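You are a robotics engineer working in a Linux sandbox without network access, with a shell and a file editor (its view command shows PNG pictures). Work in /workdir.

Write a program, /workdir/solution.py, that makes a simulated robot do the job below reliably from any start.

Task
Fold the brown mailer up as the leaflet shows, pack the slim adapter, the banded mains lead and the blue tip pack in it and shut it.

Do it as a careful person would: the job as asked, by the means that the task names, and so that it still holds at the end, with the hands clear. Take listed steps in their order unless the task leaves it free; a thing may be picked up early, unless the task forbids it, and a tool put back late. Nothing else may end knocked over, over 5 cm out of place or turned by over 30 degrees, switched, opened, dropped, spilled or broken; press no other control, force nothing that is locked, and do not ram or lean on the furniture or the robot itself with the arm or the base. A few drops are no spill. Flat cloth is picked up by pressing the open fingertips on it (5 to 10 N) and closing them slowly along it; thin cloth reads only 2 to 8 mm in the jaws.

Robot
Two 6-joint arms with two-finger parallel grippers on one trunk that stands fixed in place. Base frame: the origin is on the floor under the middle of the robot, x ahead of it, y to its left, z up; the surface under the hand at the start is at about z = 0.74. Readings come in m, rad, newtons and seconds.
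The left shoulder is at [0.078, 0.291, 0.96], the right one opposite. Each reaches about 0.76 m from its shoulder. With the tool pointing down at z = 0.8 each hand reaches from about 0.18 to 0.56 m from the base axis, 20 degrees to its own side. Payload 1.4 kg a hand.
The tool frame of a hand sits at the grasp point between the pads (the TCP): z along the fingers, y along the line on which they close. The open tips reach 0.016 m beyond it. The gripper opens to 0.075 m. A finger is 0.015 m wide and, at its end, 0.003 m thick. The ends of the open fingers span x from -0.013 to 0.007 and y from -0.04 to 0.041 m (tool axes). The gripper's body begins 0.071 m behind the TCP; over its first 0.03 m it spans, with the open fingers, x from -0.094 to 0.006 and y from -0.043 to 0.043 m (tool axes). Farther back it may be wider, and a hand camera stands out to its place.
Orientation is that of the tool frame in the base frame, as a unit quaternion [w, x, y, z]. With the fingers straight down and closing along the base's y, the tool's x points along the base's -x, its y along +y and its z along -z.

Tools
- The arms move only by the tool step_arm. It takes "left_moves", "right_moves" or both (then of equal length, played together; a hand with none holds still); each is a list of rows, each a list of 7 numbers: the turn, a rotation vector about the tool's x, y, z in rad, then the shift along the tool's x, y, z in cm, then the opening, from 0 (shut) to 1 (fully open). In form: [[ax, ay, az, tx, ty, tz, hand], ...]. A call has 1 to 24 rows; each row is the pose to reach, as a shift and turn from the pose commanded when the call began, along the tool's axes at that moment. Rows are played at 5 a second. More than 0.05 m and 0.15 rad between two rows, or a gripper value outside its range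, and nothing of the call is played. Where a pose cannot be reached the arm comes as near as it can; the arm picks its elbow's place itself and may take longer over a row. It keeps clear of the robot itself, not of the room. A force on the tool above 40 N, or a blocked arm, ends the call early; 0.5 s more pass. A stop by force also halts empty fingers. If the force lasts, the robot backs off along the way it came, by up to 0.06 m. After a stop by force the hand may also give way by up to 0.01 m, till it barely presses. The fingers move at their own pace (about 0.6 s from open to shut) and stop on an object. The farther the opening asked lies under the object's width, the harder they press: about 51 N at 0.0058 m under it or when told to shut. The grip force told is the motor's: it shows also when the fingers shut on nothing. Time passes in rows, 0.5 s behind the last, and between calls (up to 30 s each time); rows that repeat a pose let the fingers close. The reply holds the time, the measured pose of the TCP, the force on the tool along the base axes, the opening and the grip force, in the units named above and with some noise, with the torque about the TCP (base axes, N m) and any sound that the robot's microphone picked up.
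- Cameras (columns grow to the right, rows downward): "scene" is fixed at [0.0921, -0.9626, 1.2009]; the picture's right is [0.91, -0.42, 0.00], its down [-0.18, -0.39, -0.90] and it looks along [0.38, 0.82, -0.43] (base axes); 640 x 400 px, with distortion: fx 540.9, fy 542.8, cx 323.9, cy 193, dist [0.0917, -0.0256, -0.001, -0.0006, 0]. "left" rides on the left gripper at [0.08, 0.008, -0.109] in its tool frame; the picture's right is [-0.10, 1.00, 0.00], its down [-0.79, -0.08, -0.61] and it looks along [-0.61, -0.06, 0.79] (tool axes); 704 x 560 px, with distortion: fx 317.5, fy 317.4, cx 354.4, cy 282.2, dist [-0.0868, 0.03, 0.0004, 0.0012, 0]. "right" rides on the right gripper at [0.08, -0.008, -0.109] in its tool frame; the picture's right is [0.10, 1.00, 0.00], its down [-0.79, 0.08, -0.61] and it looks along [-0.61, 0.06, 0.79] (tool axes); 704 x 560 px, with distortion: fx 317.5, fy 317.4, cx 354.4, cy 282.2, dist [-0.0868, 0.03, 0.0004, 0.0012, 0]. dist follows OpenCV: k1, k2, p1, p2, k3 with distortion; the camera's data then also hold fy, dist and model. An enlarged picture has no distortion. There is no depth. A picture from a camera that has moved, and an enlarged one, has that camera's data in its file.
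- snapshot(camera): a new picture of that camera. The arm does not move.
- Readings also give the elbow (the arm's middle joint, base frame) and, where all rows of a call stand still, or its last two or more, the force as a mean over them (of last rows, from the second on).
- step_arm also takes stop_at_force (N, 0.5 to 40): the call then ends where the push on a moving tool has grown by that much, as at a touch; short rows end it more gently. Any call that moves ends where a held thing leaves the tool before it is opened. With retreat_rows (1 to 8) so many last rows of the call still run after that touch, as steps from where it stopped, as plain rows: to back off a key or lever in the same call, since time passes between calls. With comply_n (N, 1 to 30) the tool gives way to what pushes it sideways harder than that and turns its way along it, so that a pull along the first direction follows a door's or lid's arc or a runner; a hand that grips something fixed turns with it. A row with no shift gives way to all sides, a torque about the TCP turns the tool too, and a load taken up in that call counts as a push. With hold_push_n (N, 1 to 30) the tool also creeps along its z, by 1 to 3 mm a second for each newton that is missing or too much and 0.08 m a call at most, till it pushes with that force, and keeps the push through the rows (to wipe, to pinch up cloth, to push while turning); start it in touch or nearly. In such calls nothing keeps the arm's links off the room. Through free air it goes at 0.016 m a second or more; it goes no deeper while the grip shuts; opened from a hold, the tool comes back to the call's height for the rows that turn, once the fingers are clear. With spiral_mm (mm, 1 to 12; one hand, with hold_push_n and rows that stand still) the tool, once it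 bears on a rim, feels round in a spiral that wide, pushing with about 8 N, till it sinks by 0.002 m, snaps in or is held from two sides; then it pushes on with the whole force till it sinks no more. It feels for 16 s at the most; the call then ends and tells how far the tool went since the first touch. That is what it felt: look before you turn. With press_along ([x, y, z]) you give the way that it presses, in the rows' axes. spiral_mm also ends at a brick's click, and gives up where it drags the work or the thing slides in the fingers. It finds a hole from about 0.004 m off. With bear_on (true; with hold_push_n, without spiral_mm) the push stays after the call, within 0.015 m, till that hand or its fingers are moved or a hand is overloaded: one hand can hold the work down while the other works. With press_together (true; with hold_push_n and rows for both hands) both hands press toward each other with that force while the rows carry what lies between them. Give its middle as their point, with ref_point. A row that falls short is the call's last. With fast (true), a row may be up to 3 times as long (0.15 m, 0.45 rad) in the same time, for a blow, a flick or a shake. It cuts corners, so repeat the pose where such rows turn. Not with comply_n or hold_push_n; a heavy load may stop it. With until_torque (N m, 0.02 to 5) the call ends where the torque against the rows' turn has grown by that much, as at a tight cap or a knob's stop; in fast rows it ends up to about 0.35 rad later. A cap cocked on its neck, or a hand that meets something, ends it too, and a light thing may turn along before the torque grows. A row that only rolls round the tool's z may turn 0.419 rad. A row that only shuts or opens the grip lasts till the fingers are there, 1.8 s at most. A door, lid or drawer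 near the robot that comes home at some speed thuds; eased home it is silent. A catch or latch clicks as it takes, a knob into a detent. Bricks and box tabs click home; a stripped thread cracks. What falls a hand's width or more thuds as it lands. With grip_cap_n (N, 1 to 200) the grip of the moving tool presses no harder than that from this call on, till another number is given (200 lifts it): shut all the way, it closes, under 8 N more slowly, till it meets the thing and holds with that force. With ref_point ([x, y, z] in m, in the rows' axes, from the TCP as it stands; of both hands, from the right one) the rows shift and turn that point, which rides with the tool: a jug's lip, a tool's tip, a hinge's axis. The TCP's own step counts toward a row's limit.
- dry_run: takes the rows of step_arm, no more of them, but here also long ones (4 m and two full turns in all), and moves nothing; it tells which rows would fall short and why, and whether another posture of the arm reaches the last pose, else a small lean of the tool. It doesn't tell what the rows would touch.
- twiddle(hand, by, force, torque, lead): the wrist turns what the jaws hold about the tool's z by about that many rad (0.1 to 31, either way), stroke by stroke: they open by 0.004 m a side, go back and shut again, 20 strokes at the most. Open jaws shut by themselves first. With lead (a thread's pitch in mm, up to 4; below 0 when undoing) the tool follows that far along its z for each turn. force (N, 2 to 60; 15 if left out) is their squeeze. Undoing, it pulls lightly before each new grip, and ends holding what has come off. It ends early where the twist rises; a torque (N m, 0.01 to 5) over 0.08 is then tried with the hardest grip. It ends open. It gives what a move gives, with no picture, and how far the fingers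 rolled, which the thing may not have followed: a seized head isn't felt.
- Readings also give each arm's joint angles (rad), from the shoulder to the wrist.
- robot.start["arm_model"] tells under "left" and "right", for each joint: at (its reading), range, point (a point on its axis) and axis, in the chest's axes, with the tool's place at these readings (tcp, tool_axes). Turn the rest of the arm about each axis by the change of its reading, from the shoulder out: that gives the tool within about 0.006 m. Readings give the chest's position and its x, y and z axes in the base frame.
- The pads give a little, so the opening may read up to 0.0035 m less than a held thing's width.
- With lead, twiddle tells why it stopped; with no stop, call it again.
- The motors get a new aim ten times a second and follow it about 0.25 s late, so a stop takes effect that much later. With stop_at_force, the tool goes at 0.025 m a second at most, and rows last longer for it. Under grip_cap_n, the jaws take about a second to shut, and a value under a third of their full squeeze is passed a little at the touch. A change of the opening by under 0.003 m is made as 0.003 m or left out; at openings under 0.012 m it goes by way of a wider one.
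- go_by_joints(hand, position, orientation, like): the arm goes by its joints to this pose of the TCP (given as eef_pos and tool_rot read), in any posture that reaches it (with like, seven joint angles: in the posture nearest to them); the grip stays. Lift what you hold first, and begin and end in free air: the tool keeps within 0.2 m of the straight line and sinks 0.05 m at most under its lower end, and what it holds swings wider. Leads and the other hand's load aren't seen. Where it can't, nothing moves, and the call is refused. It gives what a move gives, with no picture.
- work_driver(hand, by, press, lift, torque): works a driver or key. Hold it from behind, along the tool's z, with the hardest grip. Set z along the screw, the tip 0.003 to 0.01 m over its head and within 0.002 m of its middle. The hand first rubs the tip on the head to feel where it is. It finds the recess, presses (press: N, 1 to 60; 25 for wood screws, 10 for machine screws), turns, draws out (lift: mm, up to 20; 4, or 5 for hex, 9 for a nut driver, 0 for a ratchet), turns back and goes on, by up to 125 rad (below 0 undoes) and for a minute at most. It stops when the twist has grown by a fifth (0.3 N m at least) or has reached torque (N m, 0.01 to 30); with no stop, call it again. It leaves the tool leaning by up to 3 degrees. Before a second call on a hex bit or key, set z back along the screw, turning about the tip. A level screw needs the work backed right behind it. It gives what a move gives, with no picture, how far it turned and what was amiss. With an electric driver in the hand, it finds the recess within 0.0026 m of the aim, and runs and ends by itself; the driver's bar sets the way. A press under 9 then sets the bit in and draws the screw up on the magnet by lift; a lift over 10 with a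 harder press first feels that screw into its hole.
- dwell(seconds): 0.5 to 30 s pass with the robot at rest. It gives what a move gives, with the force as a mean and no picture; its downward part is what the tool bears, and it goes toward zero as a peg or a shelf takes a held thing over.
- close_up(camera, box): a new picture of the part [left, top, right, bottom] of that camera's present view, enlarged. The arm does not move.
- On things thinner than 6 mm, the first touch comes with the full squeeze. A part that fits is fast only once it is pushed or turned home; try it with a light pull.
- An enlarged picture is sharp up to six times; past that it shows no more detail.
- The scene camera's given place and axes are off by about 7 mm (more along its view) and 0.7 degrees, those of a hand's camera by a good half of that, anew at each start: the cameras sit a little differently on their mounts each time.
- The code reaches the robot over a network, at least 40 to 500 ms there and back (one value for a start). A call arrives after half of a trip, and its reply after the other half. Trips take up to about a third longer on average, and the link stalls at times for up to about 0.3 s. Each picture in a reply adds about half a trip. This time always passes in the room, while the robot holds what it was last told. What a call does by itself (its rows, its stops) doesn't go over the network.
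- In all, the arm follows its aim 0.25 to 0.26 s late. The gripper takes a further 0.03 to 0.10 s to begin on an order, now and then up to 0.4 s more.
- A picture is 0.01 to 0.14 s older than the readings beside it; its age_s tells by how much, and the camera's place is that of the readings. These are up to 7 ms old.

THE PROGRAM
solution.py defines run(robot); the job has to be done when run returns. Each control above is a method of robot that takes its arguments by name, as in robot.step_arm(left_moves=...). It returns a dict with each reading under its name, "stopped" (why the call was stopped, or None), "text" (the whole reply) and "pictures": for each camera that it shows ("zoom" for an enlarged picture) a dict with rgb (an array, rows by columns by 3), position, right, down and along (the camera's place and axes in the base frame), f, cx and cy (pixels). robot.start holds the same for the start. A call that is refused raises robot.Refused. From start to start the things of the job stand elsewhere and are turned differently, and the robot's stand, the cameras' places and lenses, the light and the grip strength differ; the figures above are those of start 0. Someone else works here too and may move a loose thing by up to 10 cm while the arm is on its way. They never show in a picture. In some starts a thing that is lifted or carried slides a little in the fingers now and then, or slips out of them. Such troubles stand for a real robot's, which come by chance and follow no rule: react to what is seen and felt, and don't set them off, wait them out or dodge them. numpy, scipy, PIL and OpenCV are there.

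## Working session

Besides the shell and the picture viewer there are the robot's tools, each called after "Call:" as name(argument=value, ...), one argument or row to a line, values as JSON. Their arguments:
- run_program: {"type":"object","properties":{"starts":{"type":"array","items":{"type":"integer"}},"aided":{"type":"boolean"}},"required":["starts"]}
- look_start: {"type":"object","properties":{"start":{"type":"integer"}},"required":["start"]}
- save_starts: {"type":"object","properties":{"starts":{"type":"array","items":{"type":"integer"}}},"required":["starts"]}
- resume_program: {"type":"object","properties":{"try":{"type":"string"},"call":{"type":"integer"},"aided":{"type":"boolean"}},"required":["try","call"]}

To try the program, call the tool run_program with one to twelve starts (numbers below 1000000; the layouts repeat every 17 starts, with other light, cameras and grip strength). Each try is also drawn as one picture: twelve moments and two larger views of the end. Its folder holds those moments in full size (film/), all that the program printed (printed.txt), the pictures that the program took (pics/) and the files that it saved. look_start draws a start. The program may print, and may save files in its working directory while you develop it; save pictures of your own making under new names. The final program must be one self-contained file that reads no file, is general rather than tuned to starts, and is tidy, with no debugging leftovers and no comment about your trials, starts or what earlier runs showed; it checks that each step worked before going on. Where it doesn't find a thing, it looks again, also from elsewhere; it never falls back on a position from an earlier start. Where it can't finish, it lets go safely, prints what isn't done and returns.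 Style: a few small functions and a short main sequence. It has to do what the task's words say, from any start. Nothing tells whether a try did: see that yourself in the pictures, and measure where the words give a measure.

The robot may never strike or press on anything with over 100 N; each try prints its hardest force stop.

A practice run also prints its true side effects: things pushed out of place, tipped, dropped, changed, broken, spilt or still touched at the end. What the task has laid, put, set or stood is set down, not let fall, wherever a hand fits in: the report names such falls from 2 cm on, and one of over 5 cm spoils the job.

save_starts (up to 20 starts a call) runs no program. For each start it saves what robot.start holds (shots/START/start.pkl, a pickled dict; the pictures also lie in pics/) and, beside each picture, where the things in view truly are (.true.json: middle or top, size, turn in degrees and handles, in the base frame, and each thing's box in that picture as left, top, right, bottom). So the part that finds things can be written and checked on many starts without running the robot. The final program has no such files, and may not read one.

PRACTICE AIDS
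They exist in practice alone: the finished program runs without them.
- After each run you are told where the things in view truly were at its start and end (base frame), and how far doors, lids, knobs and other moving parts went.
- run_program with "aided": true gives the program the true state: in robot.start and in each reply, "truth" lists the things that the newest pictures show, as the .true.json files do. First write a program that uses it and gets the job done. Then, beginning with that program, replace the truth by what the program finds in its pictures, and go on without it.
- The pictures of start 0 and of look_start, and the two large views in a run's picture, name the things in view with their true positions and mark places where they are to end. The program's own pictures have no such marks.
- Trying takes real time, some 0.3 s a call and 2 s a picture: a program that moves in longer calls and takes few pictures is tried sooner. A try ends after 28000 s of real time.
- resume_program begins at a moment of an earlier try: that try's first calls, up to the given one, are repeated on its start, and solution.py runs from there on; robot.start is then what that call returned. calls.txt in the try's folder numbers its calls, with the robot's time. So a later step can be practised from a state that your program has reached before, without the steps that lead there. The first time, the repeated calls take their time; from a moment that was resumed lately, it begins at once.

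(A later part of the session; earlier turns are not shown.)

```bash
cd /workdir; cat dev/arm2.py; cat dev/cal_0.py
```

```text
def delta(x): return pose(x[:3],rv(x[3:6]))
def lerp(A,B,t):
    return pose(A[:3,3]+t*(B[:3,3]-A[:3,3]),A[:3,:3]@rv(t*logR(A[:3,:3].T@B[:3,:3])))
FR=np.array([.0073,.0078,.008,.020,.020,.015]); FL=np.array([0,.0023,.0023,.006,0,0]); BIAS=np.array([0,-.0025,-.0045,0,0,0]); KP=np.array([80,80,80,10,10,10.])
TIP=np.array([0,0,.014,1])
def jac(h,q):
    F=fk(h,q,True); s=SIDE[h]; p=(F[6]@TIP)[:3]
    ax=[-s*F[0][:3,2],F[1][:3,1],F[2][:3,1],F[3][:3,1],s*F[4][:3,0],s*F[5][:3,2]]
    return np.array([[*np.cross(a,p-T[:3,3]),*a] for a,T in zip(ax,F)]).T
def six(f): return np.r_[f,0,0,0][:6]
def friction(h,q,F):
    T=fk(h,q,True); load=np.zeros(6)
    for k,c,m in((1,[0,0,.132,1],1.2),(2,[.13,0,.06,1],1.),(3,[.04,0,-.05,1],.4),(6,[-.03,0,-.11,1],.9)):
        for j in range(1,min(k,3)+1): load[j]+=np.cross((T[k]@c)[:3]-T[j][:3,3],[0,0,9.81*m])@T[j][:3,1]
    return FR+FL*np.abs(load+jac(h,q).T@F)
class Arms:
    def __init__(s,robot,cal,state=None):
        s.robot=robot; s.r=robot.start; s.cal=cal
        s.cmd={h:read(s.r,h) for h in SIDE}; s.grip={h:min(1.,s.r[h+'_gripper_width']/.075) for h in SIDE}
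        s.goal={h:s.true(h) for h in SIDE}; s.dir={h:np.zeros(6) for h in SIDE}; s.force={h:np.zeros(6) for h in SIDE}
        s.log=[]; s.trace=[]; s.n=0; s.states={}
        if state: s.cmd,s.grip,s.goal,s.dir,s.n=state[:5]
        if state and len(state)>5: s.force={h:six(f) for h,f in state[5].items()}
    def base(s,h):
        o=pose([.06,.3*SIDE[h],.96]); return o@delta(s.cal[h][:6])@inv(o)
    def q(s,h): return ik(h,read(s.r,h))
    def true(s,h): return s.base(h)@fk(h,s.q(h)+s.cal[h][6:12])
    def solve(s,h,T):
        q=ik(h,inv(s.base(h))@T); return None if q is None else q-s.cal[h][6:12]
    def push(s,h):
        """force that the tip exerts, from the joints' deflection"""
        q=s.q(h); fr=friction(h,q,s.force[h]); tau=KP*(ik(h,s.cmd[h])-q-BIAS-.5*fr*s.dir[h]); w=1/(KP*fr)
        return np.linalg.lstsq(jac(h,q)[:3].T*w[:,None],tau*w,rcond=None)[0]
    def call(s,name,**k):
        r=getattr(s.robot,name)(**k); s.n+=1
        if 'left_eef_pos' in r:
            s.r=r
            ex=[l for l in r['text'].split('\n') if not any(w in l[:32] for w in ('eef_pos','tool_rot','contact_force','mean force','ft_torque','gripper_','joint angles','_elbow','chest ','joints allow','stops so far')) and not l.startswith('t: ')]
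            if ex: print('   NOTE',s.n,ex)
        s.mark(); return r
    def mark(s): s.states[s.n]=(dict(s.cmd),dict(s.grip),dict(s.goal),dict(s.dir),s.n,dict(s.force))
    def move(s,paths,grip={},force={},step=.02,turn=.1,hold=1,least=1,relax=(),ramp=False,**opt):
        paths={h:(p if isinstance(p,list) else [p]) for h,p in paths.items()}
        N=max([len(p) for p in paths.values()]+[1])
        for h in {*force,*grip,*relax}-set(paths): paths[h]=[s.goal[h]]
        paths={h:p+p[-1:]*(N-len(p)) for h,p in paths.items()}
        goals=[]; prev=dict(s.goal)
        for i in range(N):
            n=least
            for h in paths:
                D=inv(prev[h])@paths[h][i]
                n=max(n,int(np.ceil(np.linalg.norm((D@TIP-TIP)[:3])/step)),int(np.ceil(np.linalg.norm(logR(D[:3,:3]))/turn)))
            o=pose(TIP[:3])
            goals+=[{h:lerp(prev[h]@o,paths[h][i]@o,(k+1)/n)@inv(o) for h in paths} for k in range(n)]
            prev.update({h:paths[h][i] for h in paths})
        rows=[]; cmd=dict(s.cmd); dr=dict(s.dir); qp={h:s.solve(h,s.goal[h]) for h in paths}
        for i,goal in enumerate(goals):
            new={}; m=1; t=(i+1)/len(goals); F={h:s.force[h]*(1-t)+t*six(force.get(h,s.force[h])) for h in paths}
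            for h in paths:
                q=s.solve(h,goal[h])
                if q is None or (q<LO).any() or (q>HI).any(): raise RuntimeError(f'unreachable {h} {i} {q} {goal[h][:3,3]}')
                dr[h]=s.dir[h]*(1-t) if h in relax else np.clip(dr[h]+(q-qp[h])/.003,-1,1); qp[h]=q
                new[h]=fk(h,np.clip(q+BIAS+friction(h,q,F[h])*dr[h]+jac(h,q).T@F[h]/KP,LO,HI)); D=inv(cmd[h])@new[h]
                m=max(m,int(np.ceil(np.linalg.norm(D[:3,3])/.048)),int(np.ceil(np.linalg.norm(logR(D[:3,:3]))/.145)))
            for j in range(m): rows.append(({h:lerp(cmd[h],new[h],(j+1)/m) for h in paths},goal,dict(dr),F))
            cmd.update(new)
        n=len(rows); g0=dict(s.grip); rows+=[rows[-1]]*hold
        s.grip.update(grip); G=lambda h,i:float(g0[h]+(s.grip[h]-g0[h])*(min(1,(i+1)/n) if ramp else 1))
        for a in range(0,len(rows),24):
            k={}; part=rows[a:a+24]
            for h in paths:
                Ci=inv(s.cmd[h]); k[h+'_moves']=[[*map(float,logR((Ci@c[0][h])[:3,:3])),*map(float,100*(Ci@c[0][h])[:3,3]),G(h,a+i)] for i,c in enumerate(part)]
            r=s.call('step_arm',**k,**opt)
            for a_,b_ in zip((s.cmd,s.goal,s.dir,s.force),part[-1]): a_.update(b_)
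            if r['stopped']:
                print('STOPPED',r['stopped'])
                for h in paths: s.cmd[h]=read(r,h); s.goal[h]=s.true(h)
            s.mark(); s.trace.append((s.n,dict(s.cmd),{k:v for k,v in r.items() if k not in('pictures','text')}))
            if r['stopped'] and 'held thing' in r['stopped']:
                return s.move({h:p[-1] for h,p in paths.items()},force=force,step=step,turn=turn,hold=hold)
            if r['stopped'] or 'out of reach' in r['text']: raise RuntimeError('stopped')
        return r
    def dry(s,paths):
        k={}
        for h,P in paths.items():
            Ci=inv(s.cmd[h]); k[h+'_moves']=[[*map(float,logR((Ci@c)[:3,:3])),*map(float,100*(Ci@c)[:3,3]),float(s.grip[h])] for c in P]
        return s.call('dry_run',**k)['text']
    def snap(s,cam,tag=''):
        r=s.call('snapshot',camera=cam); p=r['pictures'][cam]
        s.log.append(dict(tag=tag,cam=cam,pic=p,r={k:v for k,v in s.r.items() if k not in('pictures','text','arm_model')},cmd=dict(s.cmd),truth=r.get('truth')))
        return r
    def zoom(s,box,name,cam='scene'):
        r=s.call('close_up',camera=cam,box=box); Image.fromarray(r['pictures']['zoom']['rgb']).save(name+'.png'); return r
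    def save(s): pickle.dump(s.trace,open('trace.pkl','wb')); pickle.dump(s.log,open('log.pkl','wb')); pickle.dump(s.states,open('states.pkl','wb'))
CAL={'left': [-0.00448, 0.00049, -0.00152, 0.00469, -0.01305, 0.00044, -0.01107, 0.007, 0.00378, -0.02924, -0.05187, -0.10604, 0.00276, -0.00205, -0.00289, -0.00423, 0.00081, 0.00075], 'right': [0.02109, -0.0068, -0.00582, 0.00425, -0.01785, 0.00027, 0.00663, 0.02163, 0.0017, 0.08874, -0.00409, 0.05954, 0.0012, 0.00137, -0.00134, 0.00372, 0.00176, 0.00168]}
CAL={h:np.array(x) for h,x in CAL.items()}
```

```bash
cd /workdir; cat dev/exp.py
```

```text
B=pose([.366,-.027,.740],Rz(-78))
def ori(az,lean=0,toward=0):
    """camera side at azimuth az; tool points `lean` degrees from straight down toward azimuth `toward`"""
    return Rz(toward)@Ry(-lean)@Rz(az-toward)@np.diag([1.,-1,-1])
def tip(x,y,z,R,off=(0,0,.014)):
    return B@pose(np.array([x,y,z])/1000-R@off,R)
SH={'brown mailer ':'','right ':'R','left ':'L','front ':'F','back ':'B','outer wall':'out','inner wall':'in','wall top':'top','lid wing':'wing',' wall':'','wall':'',' ':''}
def fB(*f): return B[:3,:3]@f
LAST={}
def state(A,r=None,full=False):
    r=r or A.r; out=[]
    for t in r.get('truth',[]):
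        n=t['name']
        if n=='brown mailer':
            c=inv(B)@[*t['centre'],1]; out.insert(0,f"box {c[0]*1000:.0f},{c[1]*1000:.0f},{c[2]*1000:.0f} y{t['yaw']:.0f} t{t['tilt']}")
        elif 'now' in t and abs(t['now']-(0 if full else LAST.get(n,0)))>1.2:
            LAST[n]=t['now']
            for a,b in SH.items(): n=n.replace(a,b)
            out.append(f"{n} {t['now']:.0f}")
    return ' | '.join(out)
def tippos(A,h,off=(0,0,.014)): return (1000*(inv(B)@A.true(h)@[*off,1])[:3]).round(1)
def rep(A,tag,*hs): print(A.n,tag,*[f"{h[0]}({','.join('%.1f'%v for v in tippos(A,h))}) P({','.join('%.1f'%v for v in B[:3,:3].T@A.push(h))})" for h in hs],'::',state(A))
def look(A,name,w=110,at=(0,0,30)):
    p=A.robot.start['pictures']['scene'] if 'scene' in A.robot.start.get('pictures',{}) else SCENE
    d=(B@[*np.array(at)/1000,1])[:3]-p['position']; u=p['cx']+p['f']*(d@p['right'])/(d@p['along']); v=p['cy']+p['f']*(d@p['down'])/(d@p['along'])
    r=A.zoom([max(0,int(u-w)),max(0,int(v-w/1.6)),int(u+w),int(v+w/1.6)],f'z{A.n:03d}_{name}'); print('   look',name,state(A,r,True))
SCENE={'position':np.array([0.0921,-0.9626,1.2009]),'right':np.array([0.9055,-0.4243,0.]),'down':np.array([-0.1833,-0.3911,-0.9019]),'along':np.array([0.3827,0.8167,-0.4319]),'f':540.9,'cx':323.9,'cy':193.0}
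def sync(A):
    """blank frame from the truth"""
    global B
    T={t['name']:t for t in A.r['truth']}; m=T['brown mailer']; yaw=np.radians(m['yaw'])
    for a,b in [('left outer wall','right outer wall')]:
        a,b='brown mailer '+a,'brown mailer '+b
        if a in T and b in T:
            d=np.array(T[b]['pivot'])-T[a]['pivot']; yaw=np.arctan2(d[1],d[0])
    B=pose([*m['centre'][:2],.740],rv([0,0,yaw])); print('   B',m['centre'],np.degrees(yaw).round(1))
def run(robot):
    A=Arms(robot,CAL,STATE)
    try:
        sync(A); main(A)
    finally: A.save()
L_,R_='left','right'
def aim(az,inward=0,back=0): return rv(np.radians([back,inward,0]))@Rz(az)@np.diag([1.,-1,-1])
def at(h,x,y,z,R,fy=0,F=None):
    s=-SIDE[h]; M=np.diag([s,1,1]); N=np.diag([1,s,1])
    p=np.array([x,y,z])/1000-R@[0,fy/1000,.014]
    return (B if F is None else F)@pose(M@p,M@R@N)
def fH(h,x,y,z): return B[:3,:3]@[-SIDE[h]*x,y,z]
def where(A,h,fy=0):
    s=-SIDE[h]; return (1000*(inv(B)@A.true(h)@[0,s*fy/1000,.014,1])[:3]*[s,1,1]).round(1)
QUIET=[0]
def rp(A,tag,*hs):
    if QUIET[0] and tag not in('off','let','hold','pinch'): return
    o=[]
    for h in hs:
        h,fy=(h,0) if isinstance(h,str) else h
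        o.append(f"{h[0]}({','.join('%.1f'%v for v in where(A,h,fy))}) P({','.join('%.0f'%v for v in B[:3,:3].T@A.push(h)*[-SIDE[h],1,1])})")
    print(A.n,f"{A.r['t']:.0f}s",tag,*o,'::',state(A))
Z3=np.zeros(3)
FAST=dict(step=.035,turn=.14)
def press(A,h,x,y,R,n,fy=0,z=3):
    A.move({h:at(h,x,y,z+14,R,fy)},hold=0,**FAST)
    A.move({h:at(h,x,y,z-2,R,fy)},step=.006,hold=0)
    A.move({},force={h:[0,0,-n]},least=3,hold=0)
def unpress(A,h,up=40):
    A.move({},force={h:Z3},relax=[h],hold=0,least=2)
    A.move({h:pose([0,0,up/1000])@A.goal[h]},hold=0)
def trick(A,h,x,y,d,R,fy,L,top,holder=None,N=11,D=7,tries=3,skew=0,name='front wall',step=.006):
    """edge point x,y; d inward unit; L lever; top = angle"""
    d=np.array(d,float); e=d+skew*np.array([-d[1],d[0]]); P=lambda s,z:at(h,x+s*d[0],y+s*d[1],z,R,fy); F=lambda n,z:fH(h,n*e[0],n*e[1],z)
    hold=A.force[holder][:3].copy(); S=lambda:((where(A,h,fy)[:2]-[x,y])@d).round(1); Z=lambda:where(A,h,fy)[2]
    for k in range(tries):
        A.move({h:P(-5,12)},grip={h:1},hold=0,**FAST); A.move({h:P(-5,-3)},step=.006); o=['land',S(),Z()]
        A.move({h:P(0,-3)},force={h:F(N,-D),holder:hold-F(N*.3,0)},relax=[h],least=4); o+=['seat',S(),Z()]
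        A.move({},force={h:F(6,0)},least=2,hold=0); o+=['unl',S(),Z()]
        s0,z0=S(),Z(); t=np.radians(top)*np.array([.25,.6,1])
        A.move({h:[P(L*(1-np.cos(a)),z0+L*np.sin(a)) for a in t]},step=step); o+=['lift',S(),Z(),'ang',ang(A,name)]
        rad=np.hypot(L-S()+s0,Z()-z0); print(A.n,name,*o,'dr',(rad-L).round(1),state(A).split('|')[0])
        A.move({h:P(-10,z0+L*np.sin(t[-1]))},force={h:Z3,holder:hold},least=3,hold=0)
        if rad>L-8: return True
def arcB(th,r,x=72,off=6):
    t=np.radians(th); return x,64+r*np.cos(t)+off*np.sin(t),1.5+r*np.sin(t)-off*np.cos(t)
def mount(h):
    s=SIDE[h]; R=np.array([[-.0975*s,.9952,0],[-.787,-.077*s,-.612],[-.609,-.0597*s,.791]]).T; u,_,vt=np.linalg.svd(R); return pose([.08,.008*s,-.109],u@vt)
def tipzoom(A,h,fy,name,w=50,x=.003):
    Y=(inv(mount(h))@[x,-SIDE[h]*fy/1000,.014,1])[:3]; u=354+317*Y[0]/Y[2]; v=282+317*Y[1]/Y[2]
    A.zoom([int(u-w),int(v-w*.8),int(u+w),int(v+w*.8)],f'z{A.n:03d}_{name}',h)
def ang(A,n='front wall'):
    for t in A.r['truth']:
        if t['name']=='brown mailer '+n: return t['now']
def slow(A,h,x,y,d,o,fy,L,g,name,zs,n1=6,skew=0,step=.003):
    d=np.array(d,float); e=d+skew*np.array([-d[1],d[0]]); P=lambda s,z:at(h,x+s*d[0],y+s*d[1],z,o,fy); F=lambda n,z:fH(h,n*e[0],n*e[1],z); hold=A.force[g][:3].copy()
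    A.move({h:P(-5,12)},grip={h:1},hold=0,**FAST); A.move({h:P(-5,-3)},step=.006)
    A.move({h:P(0,-3)},force={h:F(11,-7),g:hold-F(3,0)},relax=[h],least=4)
    A.move({},force={h:F(n1,0)},least=2); rp(A,'unl',(h,fy))
    for z in zs:
        A.move({h:P(L-np.sqrt(L*L-z*z),z)},step=step); rp(A,f'z{z}',(h,fy)); print('      F',A.r[h+'_contact_force'])
        if ang(A,name)<1 and z>4: break
    A.move({h:P(-10,z)},force={h:Z3,g:hold},least=3); rp(A,'free',(h,fy))
def wrench(T,f,fy,h):
    f=np.array(f,float); return np.r_[f,np.cross(T[:3,1]*-SIDE[h]*fy/1000,f)]
def pinch(A,h,x,y,d,R0,top,name,W=16,N=5.5,gap=3,lean=3,fwd=0):
    d=np.array([*d,0.]); fy=37.5*np.sign(R0[:,1]@d); x,y=[x,y]+(75-gap)*d[:2]
    P=lambda z,a:at(h,x,y,z,rv(np.radians(a)*np.cross([0,0,1],d))@R0,fy)
    def say(t): print('  ',A.n,name,t,where(A,h,fy),where(A,h,-fy),'w',A.r[h+'_gripper_width'],A.r[h+'_gripper_force'],ang(A,name))
    A.move({h:[P(40,-lean),P(14,-lean)]},grip={h:1},hold=0,**FAST); A.move({h:P(0,-lean)},step=.006,hold=1); say('touch')
    A.move({},force={h:wrench(P(1,-lean),fH(h,*(fwd*d-[0,0,W])),fy,h)},least=3,hold=0); say('land')
    A.move({h:P(0,-2)},grip={h:0},grip_cap_n=N,least=4,hold=2); say('grip')
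    fy*=A.r[h+'_gripper_width']/.075
    A.move({h:P(0,top)},turn=.06); say('up')
    A.move({},grip={h:1},force={h:Z3},least=2,hold=0)
    A.move({h:[P(25,top),P(70,0)]},hold=0,**FAST); rp(A,'off',(h,fy))

def edge(th,L,s,lam):
    """(distance outward from the hinge, height) of a fingertip that overlaps the panel's free edge by s"""
    t=np.radians(th); l=np.radians(min(lam,90-th))
    return L*np.cos(t)+1.5*np.sin(t)-s*np.sin(l),1.5+L*np.sin(t)-1.5*np.cos(t)-s*np.cos(l)
def sweep(A,h,hinge,d,R,fy,upto,ft,g=None,rend=50,name=None,dth=15,fr0=2.5,slide=45):
    """hinge point (x,y), d = unit direction in which the flat panel points"""
    d=np.array(d,float); hold=A.force[g][:3].copy() if g else None
    for k in range(20):
        w=where(A,h,fy); u,z=(w[:2]-hinge)@d,w[2]-1.5; a0=np.degrees(np.arctan2(z,u)); r=np.hypot(u,z)
        if k:
            if not QUIET[0]: print('   ',A.n,name,f'ft{ft} a{a0:.0f} r{r:.0f}',(B[:3,:3].T@A.push(h)).round(0),state(A))
            if a0<last+.6*dth: ft+=1
        if a0>upto-4: break
        last=a0; a=np.radians(min(a0+dth,upto)); fr=fr0 if a0<slide else 0
        if a0>=slide: r=max(rend,r-4)
        f=fH(h,*(-d*(ft*np.sin(a)+fr*np.cos(a))),ft*np.cos(a)-fr*np.sin(a)); F={h:f}
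        if g: F[g]=hold-.7*f*[1,1,0]
        A.move({h:at(h,*(hinge+d*r*np.cos(a)),1.5+r*np.sin(a),R,fy)},force=F,step=.012,hold=1)
    return hold
def fear(A,h,g):
    o=aim(0,28,10); P=lambda x,y,z,gg:at(h,x,y,z,o,-37.5*gg)
    A.move({h:P(140,-112,95,0),g:at(g,40,-45,100,aim(-90,12,3))},grip={h:0,g:0},hold=0,**FAST)
    A.move({h:P(140,-112,24,0),g:at(g,40,-50,20,aim(-90,12,3))},hold=0,**FAST); press(A,g,40,-55.5,aim(-90,12,3),18); rp(A,'ear',h,g)
    for x,y,gg in [(140,-85,0),(142,-62,.4),(132,-38,.8),(106,-24,1),(85,-26,1),(68,-36,1)]:
        A.move({h:P(x,y,24,gg)},grip={h:gg},step=.012); rp(A,f'ear{x,y}',(h,-37.5*gg))
        if where(A,h,-37.5*gg)[0]>x+25: look(A,'jam'); raise RuntimeError('jam')
    look(A,'ear')
    o=aim(0,28,0)
    A.move({h:P(62,-48,26,.5)},grip={h:.5},hold=2); rp(A,'ear',h)
    A.move({h:P(62,-63,26,0)},grip={h:0},grip_cap_n=15,hold=3); rp(A,'pinch',h); print(A.r[h+'_gripper_width'])
    A.move({},grip={h:.6},hold=2); o=aim(0,28,10); A.move({h:[P(72,-34,24,1),P(88,-26,24,1),P(118,-26,24,1)]},grip={h:1},hold=0); rp(A,'let',h); A.move({h:P(135,-26,100,1)},hold=0,**FAST); unpress(A,g,100); rp(A,'off',h); look(A,'ear')

def bear(A,h,g):
    o=aim(-90,40,15); P=lambda x,z:at(h,x,92,z,o)
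    A.move({h:P(168,60),g:at(g,30,98,60,aim(-90,20,10))},grip={h:0,g:0},grip_cap_n=200,hold=0,**FAST)
    press(A,g,30,98,aim(-90,20,10),16)
    A.move({h:P(172,15)},hold=0); A.move({h:P(170,-6)},step=.007); rp(A,'down',h,g); z=where(A,h)[2]+2.5
    A.move({h:[P(170,z),P(165,z),P(152,z)]},force={h:fH(h,-1,0,0)},step=.008); rp(A,'in',h)
    hold=sweep(A,h,(100,92),(1,0),o,0,150,2,g,rend=42,name='ear',dth=22,fr0=1,slide=30)
    A.move({h:P(58,13)},force={h:[0,0,-3],g:hold},step=.01); rp(A,'over',h)
    A.move({h:[P(70,35),P(100,45),P(115,45),P(125,85)]},force={h:Z3}); unpress(A,g,60); rp(A,'off',h)

def earpt(th,y=106,z=46):
    t=np.radians(th); return 64+(y-64)*np.cos(t)-z*np.sin(t),1.5+(y-64)*np.sin(t)+z*np.cos(t)


def raiseB(A,h,g):
    P=lambda h,th,b,y=102,z=38:at(h,99,*earpt(th,y,z),aim(-90,0,b))
    W=lambda n:np.r_[0,0,-n,fB(.28,0,0)]
    A.move({g:P(g,0,14,102,85),h:at(h,120,10,110,aim(-90,10,5))},grip={h:.55,g:.55},hold=0,**FAST)
    A.move({g:P(g,0,8)},step=.012); rp(A,'ear',g)
    A.move({},grip={g:0},grip_cap_n=200,hold=4); print(A.r[g+'_gripper_width'],A.r[g+'_gripper_force'])
    A.move({},force={g:[0,0,-5]},hold=0,least=2)
    A.move({g:[P(g,th,th+8) for th in (15,30,45)]},force={g:W(6)},turn=.07); rp(A,f'B45',g)
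    A.move({h:P(h,45,0,110,78)},hold=0,**FAST); A.move({h:P(h,45,-1)},step=.012); rp(A,'ear',h)
    A.move({},grip={h:0},hold=4); print(A.r[h+'_gripper_width'],A.r[h+'_gripper_force'])
    A.move({},force={g:Z3,h:W(6)},least=2,hold=0); A.move({},grip={g:.5},hold=2); rp(A,'over',h,g)
    A.move({g:[P(g,45,50,102,80),at(g,150,-10,120,aim(-90,20,25))]},hold=0,**FAST); rp(A,'free',h)
    for ths in ((60,75),(90,)):
        A.move({h:[P(h,th,th-46) for th in ths]},force={h:W(8)},turn=.07); rp(A,f'B{ths}',h)
    A.move({},force={h:np.r_[0,0,-14,fB(.1,0,0)]},least=3); rp(A,'hold',h); look(A,'B')

def roll(A,h,g,y=-12,b=24):
    P=lambda x,z,lam,fy=0,b=b:at(h,x,y,z,aim(-90,lam,b),fy)
    A.move({h:[P(200,110,30),P(258,50,55,b=10)]},grip={h:0},force={g:np.r_[0,0,-20,A.force[g][3:]]},hold=0,**FAST); hold=A.force[g].copy()
    F=lambda x,z:{h:fH(h,x,0,z),g:hold-six(fH(h,1.1*x,0,0))}
    A.move({h:[P(256,15,55,b=10),P(250,7,55,b=10)]},step=.012); rp(A,'down',h,g)
    A.move({h:P(228,8,55,b=10)},force=F(-.5,.7),step=.008); rp(A,'in',h)
    for a,r,bb in ((20,122,12),(42,116,16),(62,112,20),(78,112,24)):
        a=np.radians(a); A.move({h:P(103+r*np.cos(a),r*np.sin(a),55,b=bb)},force=F(-1.6*np.sin(a),1.6*np.cos(a)),step=.012); rp(A,'flap',h)
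    if ang(A,h+' outer wall')<50: return
    A.move({h:P(122,114,60,37.5)},grip={h:1},ramp=True,step=.008); rp(A,'open',(h,37.5))
    for x,f in ((140,-2),(122,-3),(107,-3.5)):
        A.move({h:P(x,50,60,-37.5)},force=F(f,0),step=.012); rp(A,f'fork{x}',(h,-37.5),(h,37.5))
    look(A,'fork')
    for lam,gg,z,f in ((45,1,50,(-3,-2)),(30,.95,50,(-2,-3)),(15,.88,48,(-2,-3)),(4,.8,44,(-2,-3)),(2,.62,36,(-2,-2)),(0,.4,28,(-1,-1))):
        A.move({h:P(106,z,lam,-37.5*gg)},grip={h:gg},ramp=True,force=F(*f),turn=.08); rp(A,f'lam{lam}',(h,-37.5*gg),(h,37.5*gg)); print(A.r[h+'_gripper_width'],A.r[h+'_gripper_force'])
    look(A,'lam')
    A.move({h:P(100,26,0)},grip={h:0},ramp=True,least=4,force=F(0,0),grip_cap_n=30,hold=4); rp(A,'shut',h); print(A.r[h+'_gripper_width'],A.r[h+'_gripper_force'])
    A.move({},grip={h:.5},hold=3); rp(A,'open',h); look(A,'rolled')
```

```bash
cd /workdir; cat dev/geo.py; cat runs/057_start0/printed.txt; tail -32 runs/057_start0/calls.txt | cut -c1-150; ls runs/057_start0; tail -15 solution.py
```

```text
from base1 import *
from scipy.spatial import ConvexHull, cKDTree
def box(x,y,z): return np.array([[a,b,c] for a in x for b in y for c in z],float)
def cyl(a,b,r,n=12):
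    a=np.array(a,float);b=np.array(b,float); d=(b-a)/np.linalg.norm(b-a); u=np.cross(d,[.3,.5,.8]); u/=np.linalg.norm(u); v=np.cross(d,u)
    c=[r*(np.cos(t)*u+np.sin(t)*v) for t in np.arange(n)*2*np.pi/n]; return np.vstack([a+c,b+c])
def finger(s,w):
    def sl(z,x0,t): return [[6.5,0,z],[6.5,t,z],[x0,0,z],[x0,min(t,4),z],[max(x0,-20),t,z]]
    L=[sl(15,-6,2),sl(-13,-30,6.5),sl(-37,-50,15),sl(-55,-80,22),sl(-58,-97,22),sl(-72,-97,23)]
    return [np.array(a+b,float)*[1,s,1]+[0,s*w,0] for a,b in zip(L[:-1],L[1:])]
def hand_parts(g):
    w=37.5*g
    return finger(1,w)+finger(-1,w)+[box((-94,6),(-43,43),(-101,-71)),cyl((-44,0,-100),(-44,0,-197),29),box((-90,-70),(-14,14),(-130,-100)),box((78,102),(-13,13),(-132,-108)),cyl((-20,0,-135),(85,0,-120),6,6)]
def tf(T,P): return P@T[:3,:3].T+T[:3,3]
def arm_parts(h,T,g):
    q=ik(h,T)
    P=[tf(T,p/1000) for p in hand_parts(g)]
    if q is None: return P
    F=fk(h,q,True)
    P+=[tf(F[3],cyl((38,0,-74),(97,0,-74),31)/1000),tf(F[3],cyl((0,-34,0),(0,34,0),33)/1000),tf(F[3],box((-28,70),(-28,28),(-42,-30))/1000),cyl(tf(F[2],np.array([.03,0,.06])),F[3][:3,3],.028),cyl(F[1][:3,3],F[2][:3,3],.035)]
    return P
def cloud(parts,d=.005):
    out=[]
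    for P in parts:
        H=ConvexHull(P,qhull_options='QJ')
        for a,b,c in P[H.simplices]:
            n=int(max(np.linalg.norm(b-a),np.linalg.norm(c-a),np.linalg.norm(c-b))/d)+1
            i,j=np.meshgrid(np.arange(n+1),np.arange(n+1)); k=i+j<=n
            out.append(a+i[k,None]/n*(b-a)+j[k,None]/n*(c-a))
    X=np.vstack(out); _,i=np.unique(np.round(X/d*1.5),axis=0,return_index=True); return X[i]
def gjk(P,Q):
    """distance of two convex hulls (Gilbert / Frank-Wolfe with line search)"""
    x=P.mean(0)-Q.mean(0); lo=0
    for _ in range(60):
        s=P[np.argmin(P@x)]-Q[np.argmax(Q@x)]; n=np.linalg.norm(x)
        if n<1e-4: return 0.
        lo=max(lo,s@x/n)
        if n-lo<3e-4: break
        d=s-x; x=x+np.clip(-(x@d)/(d@d),0,1)*d
    return max(lo,n-.002) if lo>0 else max(0,n-.002)
def gap(PA,PB):
    c=[]
    for i,P in enumerate(PA):
        for j,Q in enumerate(PB):
            c.append((np.linalg.norm(np.maximum(0,np.maximum(P.min(0)-Q.max(0),Q.min(0)-P.max(0)))),i,j))
    best=(9,0,0)
    for b,i,j in sorted(c):
        if b>=best[0]: break
        best=min(best,(gjk(PA[i],PB[j]),i,j))
    return best
NAMES=['f+']*5+['f-']*5+['body','motor','box','cam','boom','j5','j4','brk','fore','upper']
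PLATE=[box((-.2,.187),(-.42,.42),(.78,.86))]
PAN={'base':(None,None,[(-103,-64),(103,-64),(103,64),(-103,64)]),
 'F':('base',((0,-64),(-1,0)),[(-100,-64),(100,-64),(100,-132),(-100,-132)]),
 'B':('base',((0,64),(1,0)),[(-100,64),(100,64),(100,132),(-100,132)]),
 'lid':('B',((0,132),(1,0)),[(-92,132),(92,132),(92,256),(-92,256)]),
 'tuck':('lid',((0,256),(1,0)),[(-88,256),(88,256),(88,297),(85,309),(78,316),(67,318.5),(-67,318.5),(-78,316),(-85,309),(-88,297)])}
for n,s in(('R',1),('L',-1)):
    m=lambda P:[(s*x,y) for x,y in P]
    ear=[(100,67.5),(156,67.5),(160,71),(160,114),(135,127.5),(100,130)]
    PAN[n+'F']=('F',((100*s,0),(0,-s)),m([(x,-y) for x,y in ear])); PAN[n+'B']=('B',((100*s,0),(0,-s)),m(ear))
    PAN[n+'out']=('base',((103.2*s,0),(0,-s)),m([(103.2,-65.5),(171.3,-65.5),(171.3,65.5),(103.2,65.5)]))
    PAN[n+'top']=(n+'out',((171.3*s,0),(0,-s)),m([(171.3,-61.5),(178.2,-61.3),(178.2,61.3),(171.3,61.5)]))
    PAN[n+'in']=(n+'top',((178.2*s,0),(0,-s)),m([(178.2,-61.3),(244.3,-58.5),(244.3,58.5),(178.2,61.3)]))
    PAN[n+'wing']=('lid',((91.9*s,0),(0,-s)),m([(92,136),(105,138),(117,145),(130,157),(142,173),(151.5,188),(151.5,229),(92,250)]))
def panel_T(ang):
    T={}
    for n,(par,hg,_) in PAN.items():
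        if par is None: T[n]=np.eye(4); continue
        o=pose([hg[0][0]/1000,hg[0][1]/1000,.0015]); T[n]=T[par]@o@pose(R=rv(np.radians(ang.get(n,0))*np.array([*hg[1],0.])))@inv(o)
    return T
def panels(B,ang):
    T=panel_T(ang); return {n:tf(B@T[n],np.array([[x,y,z] for z in(0,3) for x,y in P[2]])/1000) for n,P in PAN.items()}
def render(items,eye,at,f=1500,size=(640,480)):
    z=np.array(at,float)-eye; z/=np.linalg.norm(z); x=np.cross(z,[0,0,1] if abs(z[2])<.99 else [1,0,0]); x/=np.linalg.norm(x); R=np.stack([x,np.cross(z,x),z],1)
    im=np.full((size[1],size[0],3),225,np.uint8); Z=np.zeros(im.shape[:2])
    for P,col in items:
        H=ConvexHull(P,qhull_options='QJ'); Y=(P-eye)@R; uv=Y[:,:2]/Y[:,2:]*f+np.array(size)/2
        for sidx,eq in zip(H.simplices,H.equations):
            if eq[:3]@eye+eq[3]<=0: continue
            t=uv[sidx]; x0,y0=np.maximum(np.floor(t.min(0)).astype(int),0); x1,y1=np.minimum(np.ceil(t.max(0)).astype(int)+1,size)
            if x1<=x0 or y1<=y0: continue
            M=np.c_[t,np.ones(3)]
            if abs(np.linalg.det(M))<1e-6: continue
            U,V=np.meshgrid(np.arange(x0,x1),np.arange(y0,y1)); w=np.stack([U,V,U*0+1],-1)@inv(M); iz=w@(1/Y[sidx,2]); k=(w.min(-1)>=-1e-6)&(iz>Z[y0:y1,x0:x1])
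            Z[y0:y1,x0:x1][k]=iz[k]; im[y0:y1,x0:x1][k]=np.array(col)*(.55+.45*abs(eq[:3]@[.25,.45,.86]))
    return im
def scene(B,ang,hands):
    it=[(P,(225,175,110) if n!='base' else (190,150,100)) for n,P in panels(B,ang).items()]
    for h,(T,g) in hands.items(): it+=[(P,(90,120,200) if h=='left' else (200,90,90)) for P in arm_parts(h,T,g)]
    return it
def check(B,ang,hands,tag=''):
    A={h:arm_parts(h,T,g) for h,(T,g) in hands.items()}; s=tag+' '; PP=panels(B,ang)
    for h,(T,g) in hands.items():
        q=ik(h,T); s+=f"{h[0]}: m{margin(h,T):.2f}"
        if q is not None and margin(h,T)<.25: s+=f"(j{np.argmin(np.minimum(q-LO,HI-q))+1})"
        d=gap(A[h][:-1],PLATE); s+=f" plate {d[0]*1000:.0f}" if d[0]<.03 else ''
        lo=min((p[:,2].min(),NAMES[i]) for i,p in enumerate(A[h]) if i>9); s+=f" low {lo[1]} {(lo[0]-.74)*1000:.0f}" if lo[0]<.765 else ''
        for n,P in PP.items():
            d=gap(A[h][:16],[P])
            if d[0]<.008: s+=f" {n}:{d[0]*1000:.0f}/{NAMES[d[1]]}{d[1]%5 if d[1]<10 else ''}"
        s+='; '
    if len(A)==2: d=gap(A['left'],A['right']); s+=f"arms {d[0]*1000:.0f} {NAMES[d[1]]}-{NAMES[d[2]]}"
    print(s)
def ori(az,lean=0,toward=0): return Rz(toward)@Ry(-lean)@Rz(az-toward)@np.diag([1.,-1,-1])
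def tipB(B,x,y,z,R,off=(0,0,.014)): return B@pose(np.array([x,y,z])/1000-R@off,R)
def aim(az,inward=0,back=0): return rv(np.radians([back,inward,0]))@Rz(az)@np.diag([1.,-1,-1])
def at(B,h,x,y,z,R,fy=0):
    s=-SIDE[h]; M=np.diag([s,1,1]); N=np.diag([1,s,1])
    p=np.array([x,y,z])/1000-R@[0,fy/1000,.014]
    return B@pose(M@p,M@R@N)
def tilt(B,th):
    o=pose([0,.064,.0015]); return B@o@pose(R=Rx(-th))@inv(o)
def clear(B,ang,h,T,g,other=None,touch=(),cut=.03):
    """smallest clearance in mm (cut off), name"""
    m=margin(h,T)
    if m<.2: return -50+m,'joint'
    A=arm_parts(h,T,g); out=[(cut,'-'),((m-.2)*.1,'joint')]
    out+=[(min(p[:,2].min() for i,p in enumerate(A) if i not in(0,5))-.74,'table'),(gap(A[:-1],PLATE)[0]-.005,'plate')]
    for n,P in panels(B,ang).items():
        if min(out)[0]<-.001: break
        parts=[p for i,p in enumerate(A[:17]) if not(n in touch and i in(0,5))]
        parts=[p for p in parts if np.linalg.norm(np.maximum(0,np.maximum(p.min(0)-P.max(0),P.min(0)-p.max(0))))<min(out)[0]+.001]
        if parts: out.append((gap(parts,[P])[0],n))
    if other is not None and min(out)[0]>0: out.append((gap(A,other)[0]-.015,'arm'))
    c,n=min(out); return round(c*1000,1),n
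def search(B,ang,h,p,g=0,other=None,touch=(),azs=range(-165,70,15),ins=range(-15,76,15),backs=range(-30,61,15),fy=0,top=5,F=None):
    res=[]
    for az in azs:
        for i in ins:
            for b in backs:
                res.append((*clear(B,ang,h,at(B if F is None else F,h,*p,aim(az,i,b),fy),g,other,touch),az,i,b))
    res.sort(reverse=True); print(p,ang,res[:top])
def arcB(th,r,x=72,off=6):
    t=np.radians(th); return x,round(64+r*np.cos(t)+off*np.sin(t)),round(1.5+r*np.sin(t)-off*np.cos(t))
   B [0.381, -0.002, 0.742] -88.1
184 339s F r(70.8,-58.8,49.9) P(-0,1,-0) :: box 2,3,2 y-86 t0 | LBear 88 | RFear 89 | LFear 90 | F 92 | B 88 | RBear 90 | Lin 16
   look F box 2,3,2 y-86 t0 | LBear 88 | RFear 89 | LFear 90 | F 92 | B 88 | RBear 90 | Lin 16
   look F box 2,3,2 y-86 t0 | LBear 88 | LFear 90 | B 88 | RFear 89 | Lin 16 | F 86
189 350s down r(251.5,-11.0,5.5) P(-2,1,-1) l(102.2,26.4,38.7) P(-0,2,-22) :: box 2,4,2 y-86 t0 | Rin 13
190 352s in r(228.0,-11.2,7.7) P(-2,1,-0) :: box 2,3,2 y-86 t0 | Rin 18 | Rtop 2 | Rout 2
191 353s flap r(215.3,-10.9,42.2) P(-1,0,1) :: box 2,3,2 y-86 t0 | Rin 23 | Rtop 5 | Rout 12
192 355s flap r(187.1,-12.0,79.1) P(-1,0,1) :: box 1,2,2 y-87 t0 | Rin 28 | Rtop 8 | Rout 31
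193 357s flap r(153.1,-10.6,100.4) P(-1,0,-0) :: box 1,1,2 y-88 t0 | LBear 89 | Rout 53
194 359s flap r(123.6,-10.1,110.5) P(-1,0,-1) :: box 0,1,2 y-88 t0 | Rin 26 | Rout 70
195 361s open r(120.2,-12.3,115.0) P(0,-1,1) :: box 0,0,2 y-88 t0 | Rtop 6 | Rin 24 | Rout 74
196 362s fork140 r(135.5,-12.7,51.8) P(-0,0,-0) r(98.4,-28.0,115.1) P(-0,0,-0) :: box 0,0,2 y-88 t0 | Rout 83
197 364s fork122 r(116.5,-15.5,51.7) P(-1,1,0) r(79.5,-30.6,115.2) P(-1,1,0) :: box -1,-1,2 y-89 t0 | LBear 91 | Rout 90
198 366s fork107 r(102.1,-15.2,53.0) P(-3,1,-1) r(65.6,-30.8,116.6) P(-3,1,-1) :: box -2,-4,2 y-91 t0 | LBear 92 | Rtop 10 | Rin 30
   look fork box -2,-4,2 y-91 t0 | LBear 93 | Rtop 10 | Rin 30 | LFear 90 | RFear 90 | Rout 90 | RBear 90
200 368s lam45 r(99.8,-19.4,47.4) P(-1,1,-3) r(47.8,-31.6,100.1) P(-1,1,-3) :: box -5,-7,1 y-93 t0 | Rtop 24 | LBear 95 | Rin 40
0.075 0.1
201 370s lam30 r(101.3,-21.6,44.2) P(0,0,-2) r(40.3,-28.2,80.3) P(0,0,-2) :: box -5,-7,1 y-93 t0 | Rtop 36 | Rin 50 | Rwing 1
0.072 0.5
202 372s lam15 r(99.2,-20.8,44.8) P(-1,1,-4) r(35.9,-25.1,63.0) P(-1,1,-4) :: box -5,-7,1 y-93 t0 | Rin 53 | Rtop 50
0.066 0.5
203 374s lam4 r(99.0,-18.7,39.0) P(-0,0,-1) r(39.3,-20.3,44.4) P(-0,0,-1) :: box -5,-7,2 y-93 t0 | Rin 56 | Rtop 65
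0.0592 1.1
204 376s lam2 r(98.9,-17.5,34.7) P(-1,2,-5) r(52.5,-18.2,37.3) P(-1,2,-5) :: box -5,-8,1 y-93 t0 | Rin 59 | Rtop 75
0.0463 0.7
205 378s lam0 r(101.5,-13.8,27.1) P(-0,2,-4) r(71.6,-13.8,27.5) P(-0,2,-4) :: box -5,-7,2 y-93 t0 | Rin 64 | Rout 89 | Rtop 92 | B 90
0.03 1.2
   look lam box -5,-7,2 y-93 t0 | Rin 64 | Rout 89 | LBear 95 | Rtop 92 | RFear 90 | RBear 90 | LFear 90 | B 90
207 381s shut r(95.9,-9.7,29.9) P(0,0,0) :: box -4,-5,2 y-92 t0 | Rin 109 | Rtop 71
0.0094 27.2
208 383s open r(95.3,-8.8,30.0) P(1,-0,0) :: box -4,-5,2 y-92 t0 | Rin 92 | LBear 94 | Rtop 69
   look rolled box -4,-5,2 y-92 t0 | Rout 89 | Rin 92 | LBear 94 | Rtop 69 | RFear 89 | RBear 90 | LFear 90 | B 91
178 326.6 s step_arm
179 329.3 s step_arm
180 331.2 s step_arm
181 332.9 s step_arm
182 333.4 s close_up
183 337.4 s step_arm
184 339.3 s step_arm
185 339.7 s close_up
186 342.4 s step_arm
187 342.8 s close_up
188 347.8 s step_arm
189 349.8 s step_arm
190 351.5 s step_arm
191 353.2 s step_arm
192 355.2 s step_arm
193 357.1 s step_arm
194 358.9 s step_arm
195 360.8 s step_arm
196 362.5 s step_arm
197 364.1 s step_arm
198 365.6 s step_arm
199 366.0 s close_up
200 368.4 s step_arm
201 370.3 s step_arm
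202 372.3 s step_arm
203 374.5 s step_arm
204 375.8 s step_arm
205 377.7 s step_arm
206 378.1 s close_up
207 381.0 s step_arm
208 382.9 s step_arm
209 383.4 s close_up
calls.txt
film
film.png
log.pkl
pics
printed.txt
solution.py
states.pkl
trace.pkl
z184_F.png
z186_F.png
z198_fork.png
z205_lam.png
z208_rolled.png
    for x,f in ((140,-2),(122,-3),(107,-3.5)):
        A.move({h:P(x,50,60,-37.5)},force=F(f,0),step=.012); rp(A,f'fork{x}',(h,-37.5),(h,37.5))
    look(A,'fork')
    for lam,gg,z,f in ((45,1,50,(-3,-2)),(30,.95,50,(-2,-3)),(15,.88,48,(-2,-3)),(4,.8,44,(-2,-3)),(2,.62,36,(-2,-2)),(0,.4,28,(-1,-1))):
        A.move({h:P(106,z,lam,-37.5*gg)},grip={h:gg},ramp=True,force=F(*f),turn=.08); rp(A,f'lam{lam}',(h,-37.5*gg),(h,37.5*gg)); print(A.r[h+'_gripper_width'],A.r[h+'_gripper_force'])
    look(A,'lam')
    A.move({h:P(100,26,0)},grip={h:0},ramp=True,least=4,force=F(0,0),grip_cap_n=30,hold=4); rp(A,'shut',h); print(A.r[h+'_gripper_width'],A.r[h+'_gripper_force'])
    A.move({},grip={h:.5},hold=3); rp(A,'open',h); look(A,'rolled')
def main(A):
    h=R_; o=aim(0,25,15)
    A.move({h:[at(h,90,-100,110,o),at(h,70,-100,50,o)]},grip={h:0},hold=0,**FAST)
    A.move({h:at(h,70,-64,50,o)},force={h:fH(h,0,1.5,0)},step=.01); rp(A,'F',h); look(A,'F')
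    A.move({h:[at(h,70,-100,50,o),at(h,110,-90,120,o)]},force={h:Z3},hold=0); look(A,'F')
    QUIET[0]=0
    roll(A,R_,L_)
```

```bash
cd /workdir; cat dev/fit0.py; cat dev/cam.py; cat dev/cal2.py; cat dev/mont.py; ls runs | tail -30
```

```text
from cam import *
from base1 import *
from scipy.optimize import least_squares
from scipy import ndimage as ndi
HALF=[(11,-132),(100,-132),(100,-130),(135,-127.5),(160,-114),(160,-71),(156,-67.5),(101,-67.5),(107,-65.5),(171.5,-65.5),(171.5,-61.5),(244.3,-58.5),(244.3,58.5),(171.5,61.5),(171.5,65.5),(107,65.5),(101,67.5),(156,67.5),(160,71),(160,114),(135,127.5),(100,130),(93,136),(105,138),(117,145),(130,157),(142,173),(151.5,188),(151.5,229),(94,250),(88,256),(88,297),(85,309),(78,316),(67,318.5),(0,318.5)]
def outline(half):
    h=np.array(half,float)/1000; return np.vstack([h,(h*[-1,1])[::-1]])
def samples(poly,step=.006,skip=lambda p:False):
    P=[];N=[]
    for a,b in zip(poly[:-1],poly[1:]):
        L=np.linalg.norm(b-a)
        if L<.008: continue
        n=int(L/step)+1; t=(b-a)/L
        for k in range(n):
            p=a+(b-a)*(k+.5)/n
            if not skip(p): P.append([*p,0]); N.append([t[1],-t[0],0])
    return np.array(P),np.array(N)
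def feat(rgb):
    f=rgb.astype(np.float32); return cv2.GaussianBlur(f[...,0]-f[...,2],(0,0),.8)
def brown(rgb):
    f=cv2.GaussianBlur(rgb,(0,0),1).astype(np.float32); r,g,b=f[...,0],f[...,1],f[...,2]
    return ((r-b)/(r+1)>.24)&((r-g)/(r+1)>.07)&((r-g)/(r+1)<.33)&(r>70)
def pj(p,C,X): return proj(p,X,C[:3,:3],C[:3,3])
def handmask(p):
    g=cv2.GaussianBlur(p['rgb'],(0,0),1.5).astype(float); m=(g.max(2)<95)
    m[:235]=0; m=ndi.binary_opening(m,iterations=3); l,n=ndi.label(m); return ndi.binary_dilation(l==l[545,370],iterations=4)
def delta(x): return pose(x[:3],rv(x[3:]))
def fit(p,C,P,N,ranges=(40,25,15,8,4,3),mask=None):
    F=feat(p['rgb']); br=brown(p['rgb']); H,W=F.shape
    if mask is None: mask=handmask(p)
    for rg in ranges:
        uv=pj(p,C,P); t3=np.cross([0,0,1],N); tt=pj(p,C,P+.001*t3)-uv; nn=np.stack([tt[:,1],-tt[:,0]],1); nn/=np.linalg.norm(nn,axis=1)[:,None]
        nn*=np.sign(((pj(p,C,P+.001*N)-uv)*nn).sum(1))[:,None]
        Y=(P-C[:3,3])@C[:3,:3]
        ok=(Y[:,2]>.03)&(np.hypot(Y[:,0],Y[:,1])<1.6*Y[:,2])&(uv[:,0]>3)&(uv[:,0]<W-4)&(uv[:,1]>3)&(uv[:,1]<H-4)
        ss=np.arange(-rg-1,rg+1.01,.5); S=(uv[:,None]+ss[None,:,None]*nn[:,None]).astype(np.float32)
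        v=cv2.remap(F,S[...,0],S[...,1],cv2.INTER_LINEAR,borderMode=cv2.BORDER_REPLICATE); mm=cv2.remap(mask.astype(np.uint8),S[...,0],S[...,1],cv2.INTER_NEAREST,borderValue=1)
        g=(v[:,:-4]-v[:,4:])*(mm[:,2:-2]==0); k=g.argmax(1); gm=g.max(1); ok&=(gm>12)&(k>0)&(k<g.shape[1]-1)
        i=np.where(ok)[0]; k=k[i]; a,b,c=g[i,k-1],g[i,k],g[i,k+1]; d=ss[2:-2][k]+.25*(a-c)/np.minimum(a-2*b+c,-1e-6)
        tgt=uv[i]+d[:,None]*nn[i]
        res=lambda x:np.r_[((pj(p,C@delta(x),P[i])-tgt)*nn[i]).sum(1),x[:3]*20,x[3:]*5]
        x=least_squares(res,np.zeros(6),loss='cauchy',f_scale=max(.5,rg/6),x_scale=[.01]*3+[.03]*3).x
        r=res(x)[:-6]; C=C@delta(x)
    return C,(np.abs(r)<1.5).sum(),np.median(np.abs(r))
def blank_pose(s):
    th=truth(s); m=th['brown mailer']; 
    a=th.get('brown mailer left inner wall') or th['brown mailer left outer wall']; b=th.get('brown mailer right inner wall') or th['brown mailer right outer wall']
    d=np.array(b['centre'])-a['centre']
    return pose([*m['centre'][:2],.743],rv([0,0,np.arctan2(d[1],d[0])]))
def campose(p): R,t=camRT(p); return pose(t,R)
def rectC(p,C,res=.0005,img=None,xr=(-.26,.26),yr=(-.145,.33)):
    X,Y=np.meshgrid(np.arange(xr[0],xr[1],res),np.arange(yr[1],yr[0],-res)); uv=pj(p,C,np.stack([X,Y,0*X],-1)).astype(np.float32)
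    return cv2.remap(p['rgb'] if img is None else img,uv[...,0],uv[...,1],cv2.INTER_CUBIC if img is None else cv2.INTER_NEAREST)
def allsamples(step=.005):
    P,N=samples(outline(HALF),step,skip=lambda p:abs(p[0])>.24 and .02<abs(p[1])<.048)
    for sx in(1,-1):
        for sy in(1,-1):
            c=np.array([sx*.0969,sy*.0339]); q=c+np.array([(-1,-1),(-1,1),(1,1),(1,-1),(-1,-1)])*[.0024,.0134]
            a,b=samples(q,.003); P=np.vstack([P,a,[[*c+[d,e*.0134],0] for e in(1,-1) for d in(-.001,0,.001)]]); N=np.vstack([N,b,[[0,-e,0] for e in(1,-1) for d in(0,0,0)]])
    return P,N
def mount(h):
    s=SIDE[h]; R=np.array([[-.0975*s,.9952,0],[-.787,-.077*s,-.612],[-.609,-.0597*s,.791]]).T; u,_,vt=np.linalg.svd(R); return pose([.08,.008*s,-.109],u@vt)
if __name__=='__main__':
    P,N=samples(outline(HALF),skip=lambda p:abs(abs(p[1])-.065)<.004 and .1<abs(p[0])<.162)
    S=[]
    for s in range(17):
        B=blank_pose(s)
        for h in SIDE:
            p=load(f'../shots/{s}/pics/000_{h}'); C0=inv(B)@campose(p); C,n,e=fit(p,C0,P,N)
            print(s,h,n,round(e,2),end='; ')
            if n>90 and e<.8:
                im=rectC(p,C).astype(np.float16); m=rectC(p,C,img=(~handmask(p)).astype(np.uint8)); im/=np.median(im[560:760,420:620].reshape(-1,3),0); im[m==0]=np.nan; S+=[im[:,520:],im[:,520:0:-1]]
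    M=np.stack([np.nanmedian(np.array([x[...,c] for x in S],dtype=np.float32),0) for c in range(3)],-1)
    np.save('mean.npy',M)
import numpy as np, cv2, json, pickle
from PIL import Image
def load(path):
    p=json.load(open(path+'.json')); p={k:(np.array(v) if isinstance(v,list) else v) for k,v in p.items()}
    p['rgb']=np.array(Image.open(path+'.png').convert('RGB')); return p
def camRT(p):
    R=np.stack([p['right'],p['down'],p['along']],1); u,s,vt=np.linalg.svd(R); return u@vt,np.array(p['position'],float)
def proj(p,X,R=None,t=None):
    if R is None: R,t=camRT(p)
    Y=(np.asarray(X,float)-t)@R
    x=Y[...,0]/Y[...,2]; y=Y[...,1]/Y[...,2]
    k1,k2,p1,p2,k3=p.get('dist',np.zeros(5))
    r2=x*x+y*y; s=1+r2*(k1+r2*(k2+r2*k3))
    xd=x*s+2*p1*x*y+p2*(r2+2*x*x); yd=y*s+p1*(r2+2*y*y)+2*p2*x*y
    return np.stack([p['f']*xd+p['cx'],p.get('fy',p['f'])*yd+p['cy']],-1)
def truth(s):
    th={}
    for c in ['scene','left','right']:
        for t in json.load(open(f'/workdir/shots/{s}/pics/000_{c}.true.json'))['things']: th[t['name']]=t
    return th
def rect(p,c,yaw,xr=(-.33,.33),yr=(-.2,.4),res=.001,z=.743,R=None,t=None):
    xs=np.arange(xr[0],xr[1],res); ys=np.arange(yr[1],yr[0],-res)
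    X,Y=np.meshgrid(xs,ys); a=np.radians(yaw)
    W=np.stack([c[0]+X*np.cos(a)-Y*np.sin(a),c[1]+X*np.sin(a)+Y*np.cos(a),0*X+z],-1)
    uv=proj(p,W,R,t).astype(np.float32)
    return cv2.remap(p['rgb'],uv[...,0],uv[...,1],cv2.INTER_CUBIC)
from fit0 import *
exec(open('arm2.py').read())
out=pickle.load(open('cal0.pkl','rb'))
cal={}
for h in SIDE:
    D=[o for o in out if o[0]==h and o[1]>100]; o=pose([.06,.3*SIDE[h],.96])
    def res(x):
        R=[]
        for _,n,e,T,r in D:
            M=o@delta(x[:6])@inv(o)@fk(h,ik(h,read(r,h))+x[6:12])@mount(h)@delta(x[12:18])@inv(mount(h)); R+=[*(1000*(M-T)[:3,3]),*(np.degrees(logR(M[:3,:3]@T[:3,:3].T))*3)]
        return np.r_[R,x/np.r_[[.02]*3,[.01]*3,[.05]*6,[.003]*3,[.006]*3]]
    x=least_squares(res,np.zeros(18)).x; r=res(x)[:6*len(D)].reshape(-1,6); cal[h]=x
    print(h,r.std(0).round(1),(x[:3]*1000).round(1),np.degrees(x[3:12]).round(1),(x[12:15]*1000).round(1),np.degrees(x[15:]).round(2))
open('cal_0.py','w').write('CAL='+repr({h:np.round(x,5).tolist() for h,x in cal.items()})+'\nCAL={h:np.array(x) for h,x in CAL.items()}\n')
import sys
from PIL import Image, ImageDraw
def mont(files,out,cols=3,w=None):
    ims=[Image.open(f).convert('RGB') for f in files]
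    if w: ims=[m.resize((w,int(m.height*w/m.width)),Image.LANCZOS) for m in ims]
    cw=max(m.width for m in ims); rows=(len(ims)+cols-1)//cols
    hs=[max(m.height for m in ims[r*cols:(r+1)*cols]) for r in range(rows)]
    W=Image.new('RGB',(cw*min(cols,len(ims)),sum(hs)))
    for i,m in enumerate(ims):
        ImageDraw.Draw(m).text((3,3),files[i].split('/')[-1][:-4],fill=(255,255,0))
        W.paste(m,((i%cols)*cw,sum(hs[:i//cols])))
    W.save(out)
if __name__=='__main__':
    mont(sys.argv[3:],'/workdir/pics/a.png',int(sys.argv[1]),int(sys.argv[2]) or None)
030_start0
030_start12
030_start7
031_start0
032_start0
033_start0
034_start0
035_start0
036_start0
037_start0
038_start0
039_start0
040_start0
041_start0
042_start0
043_start0
044_start0
045_start0
046_start0
047_start0
048_start0
049_start0
050_start0
051_start0
052_start0
053_start0
054_start0
055_start0
056_start0
057_start0
```

```bash
cd /workdir; python3 dev/mont.py 2 600 runs/057_start0/z198_fork.png runs/057_start0/z205_lam.png runs/057_start0/z208_rolled.png
```

```text
(no output)
```

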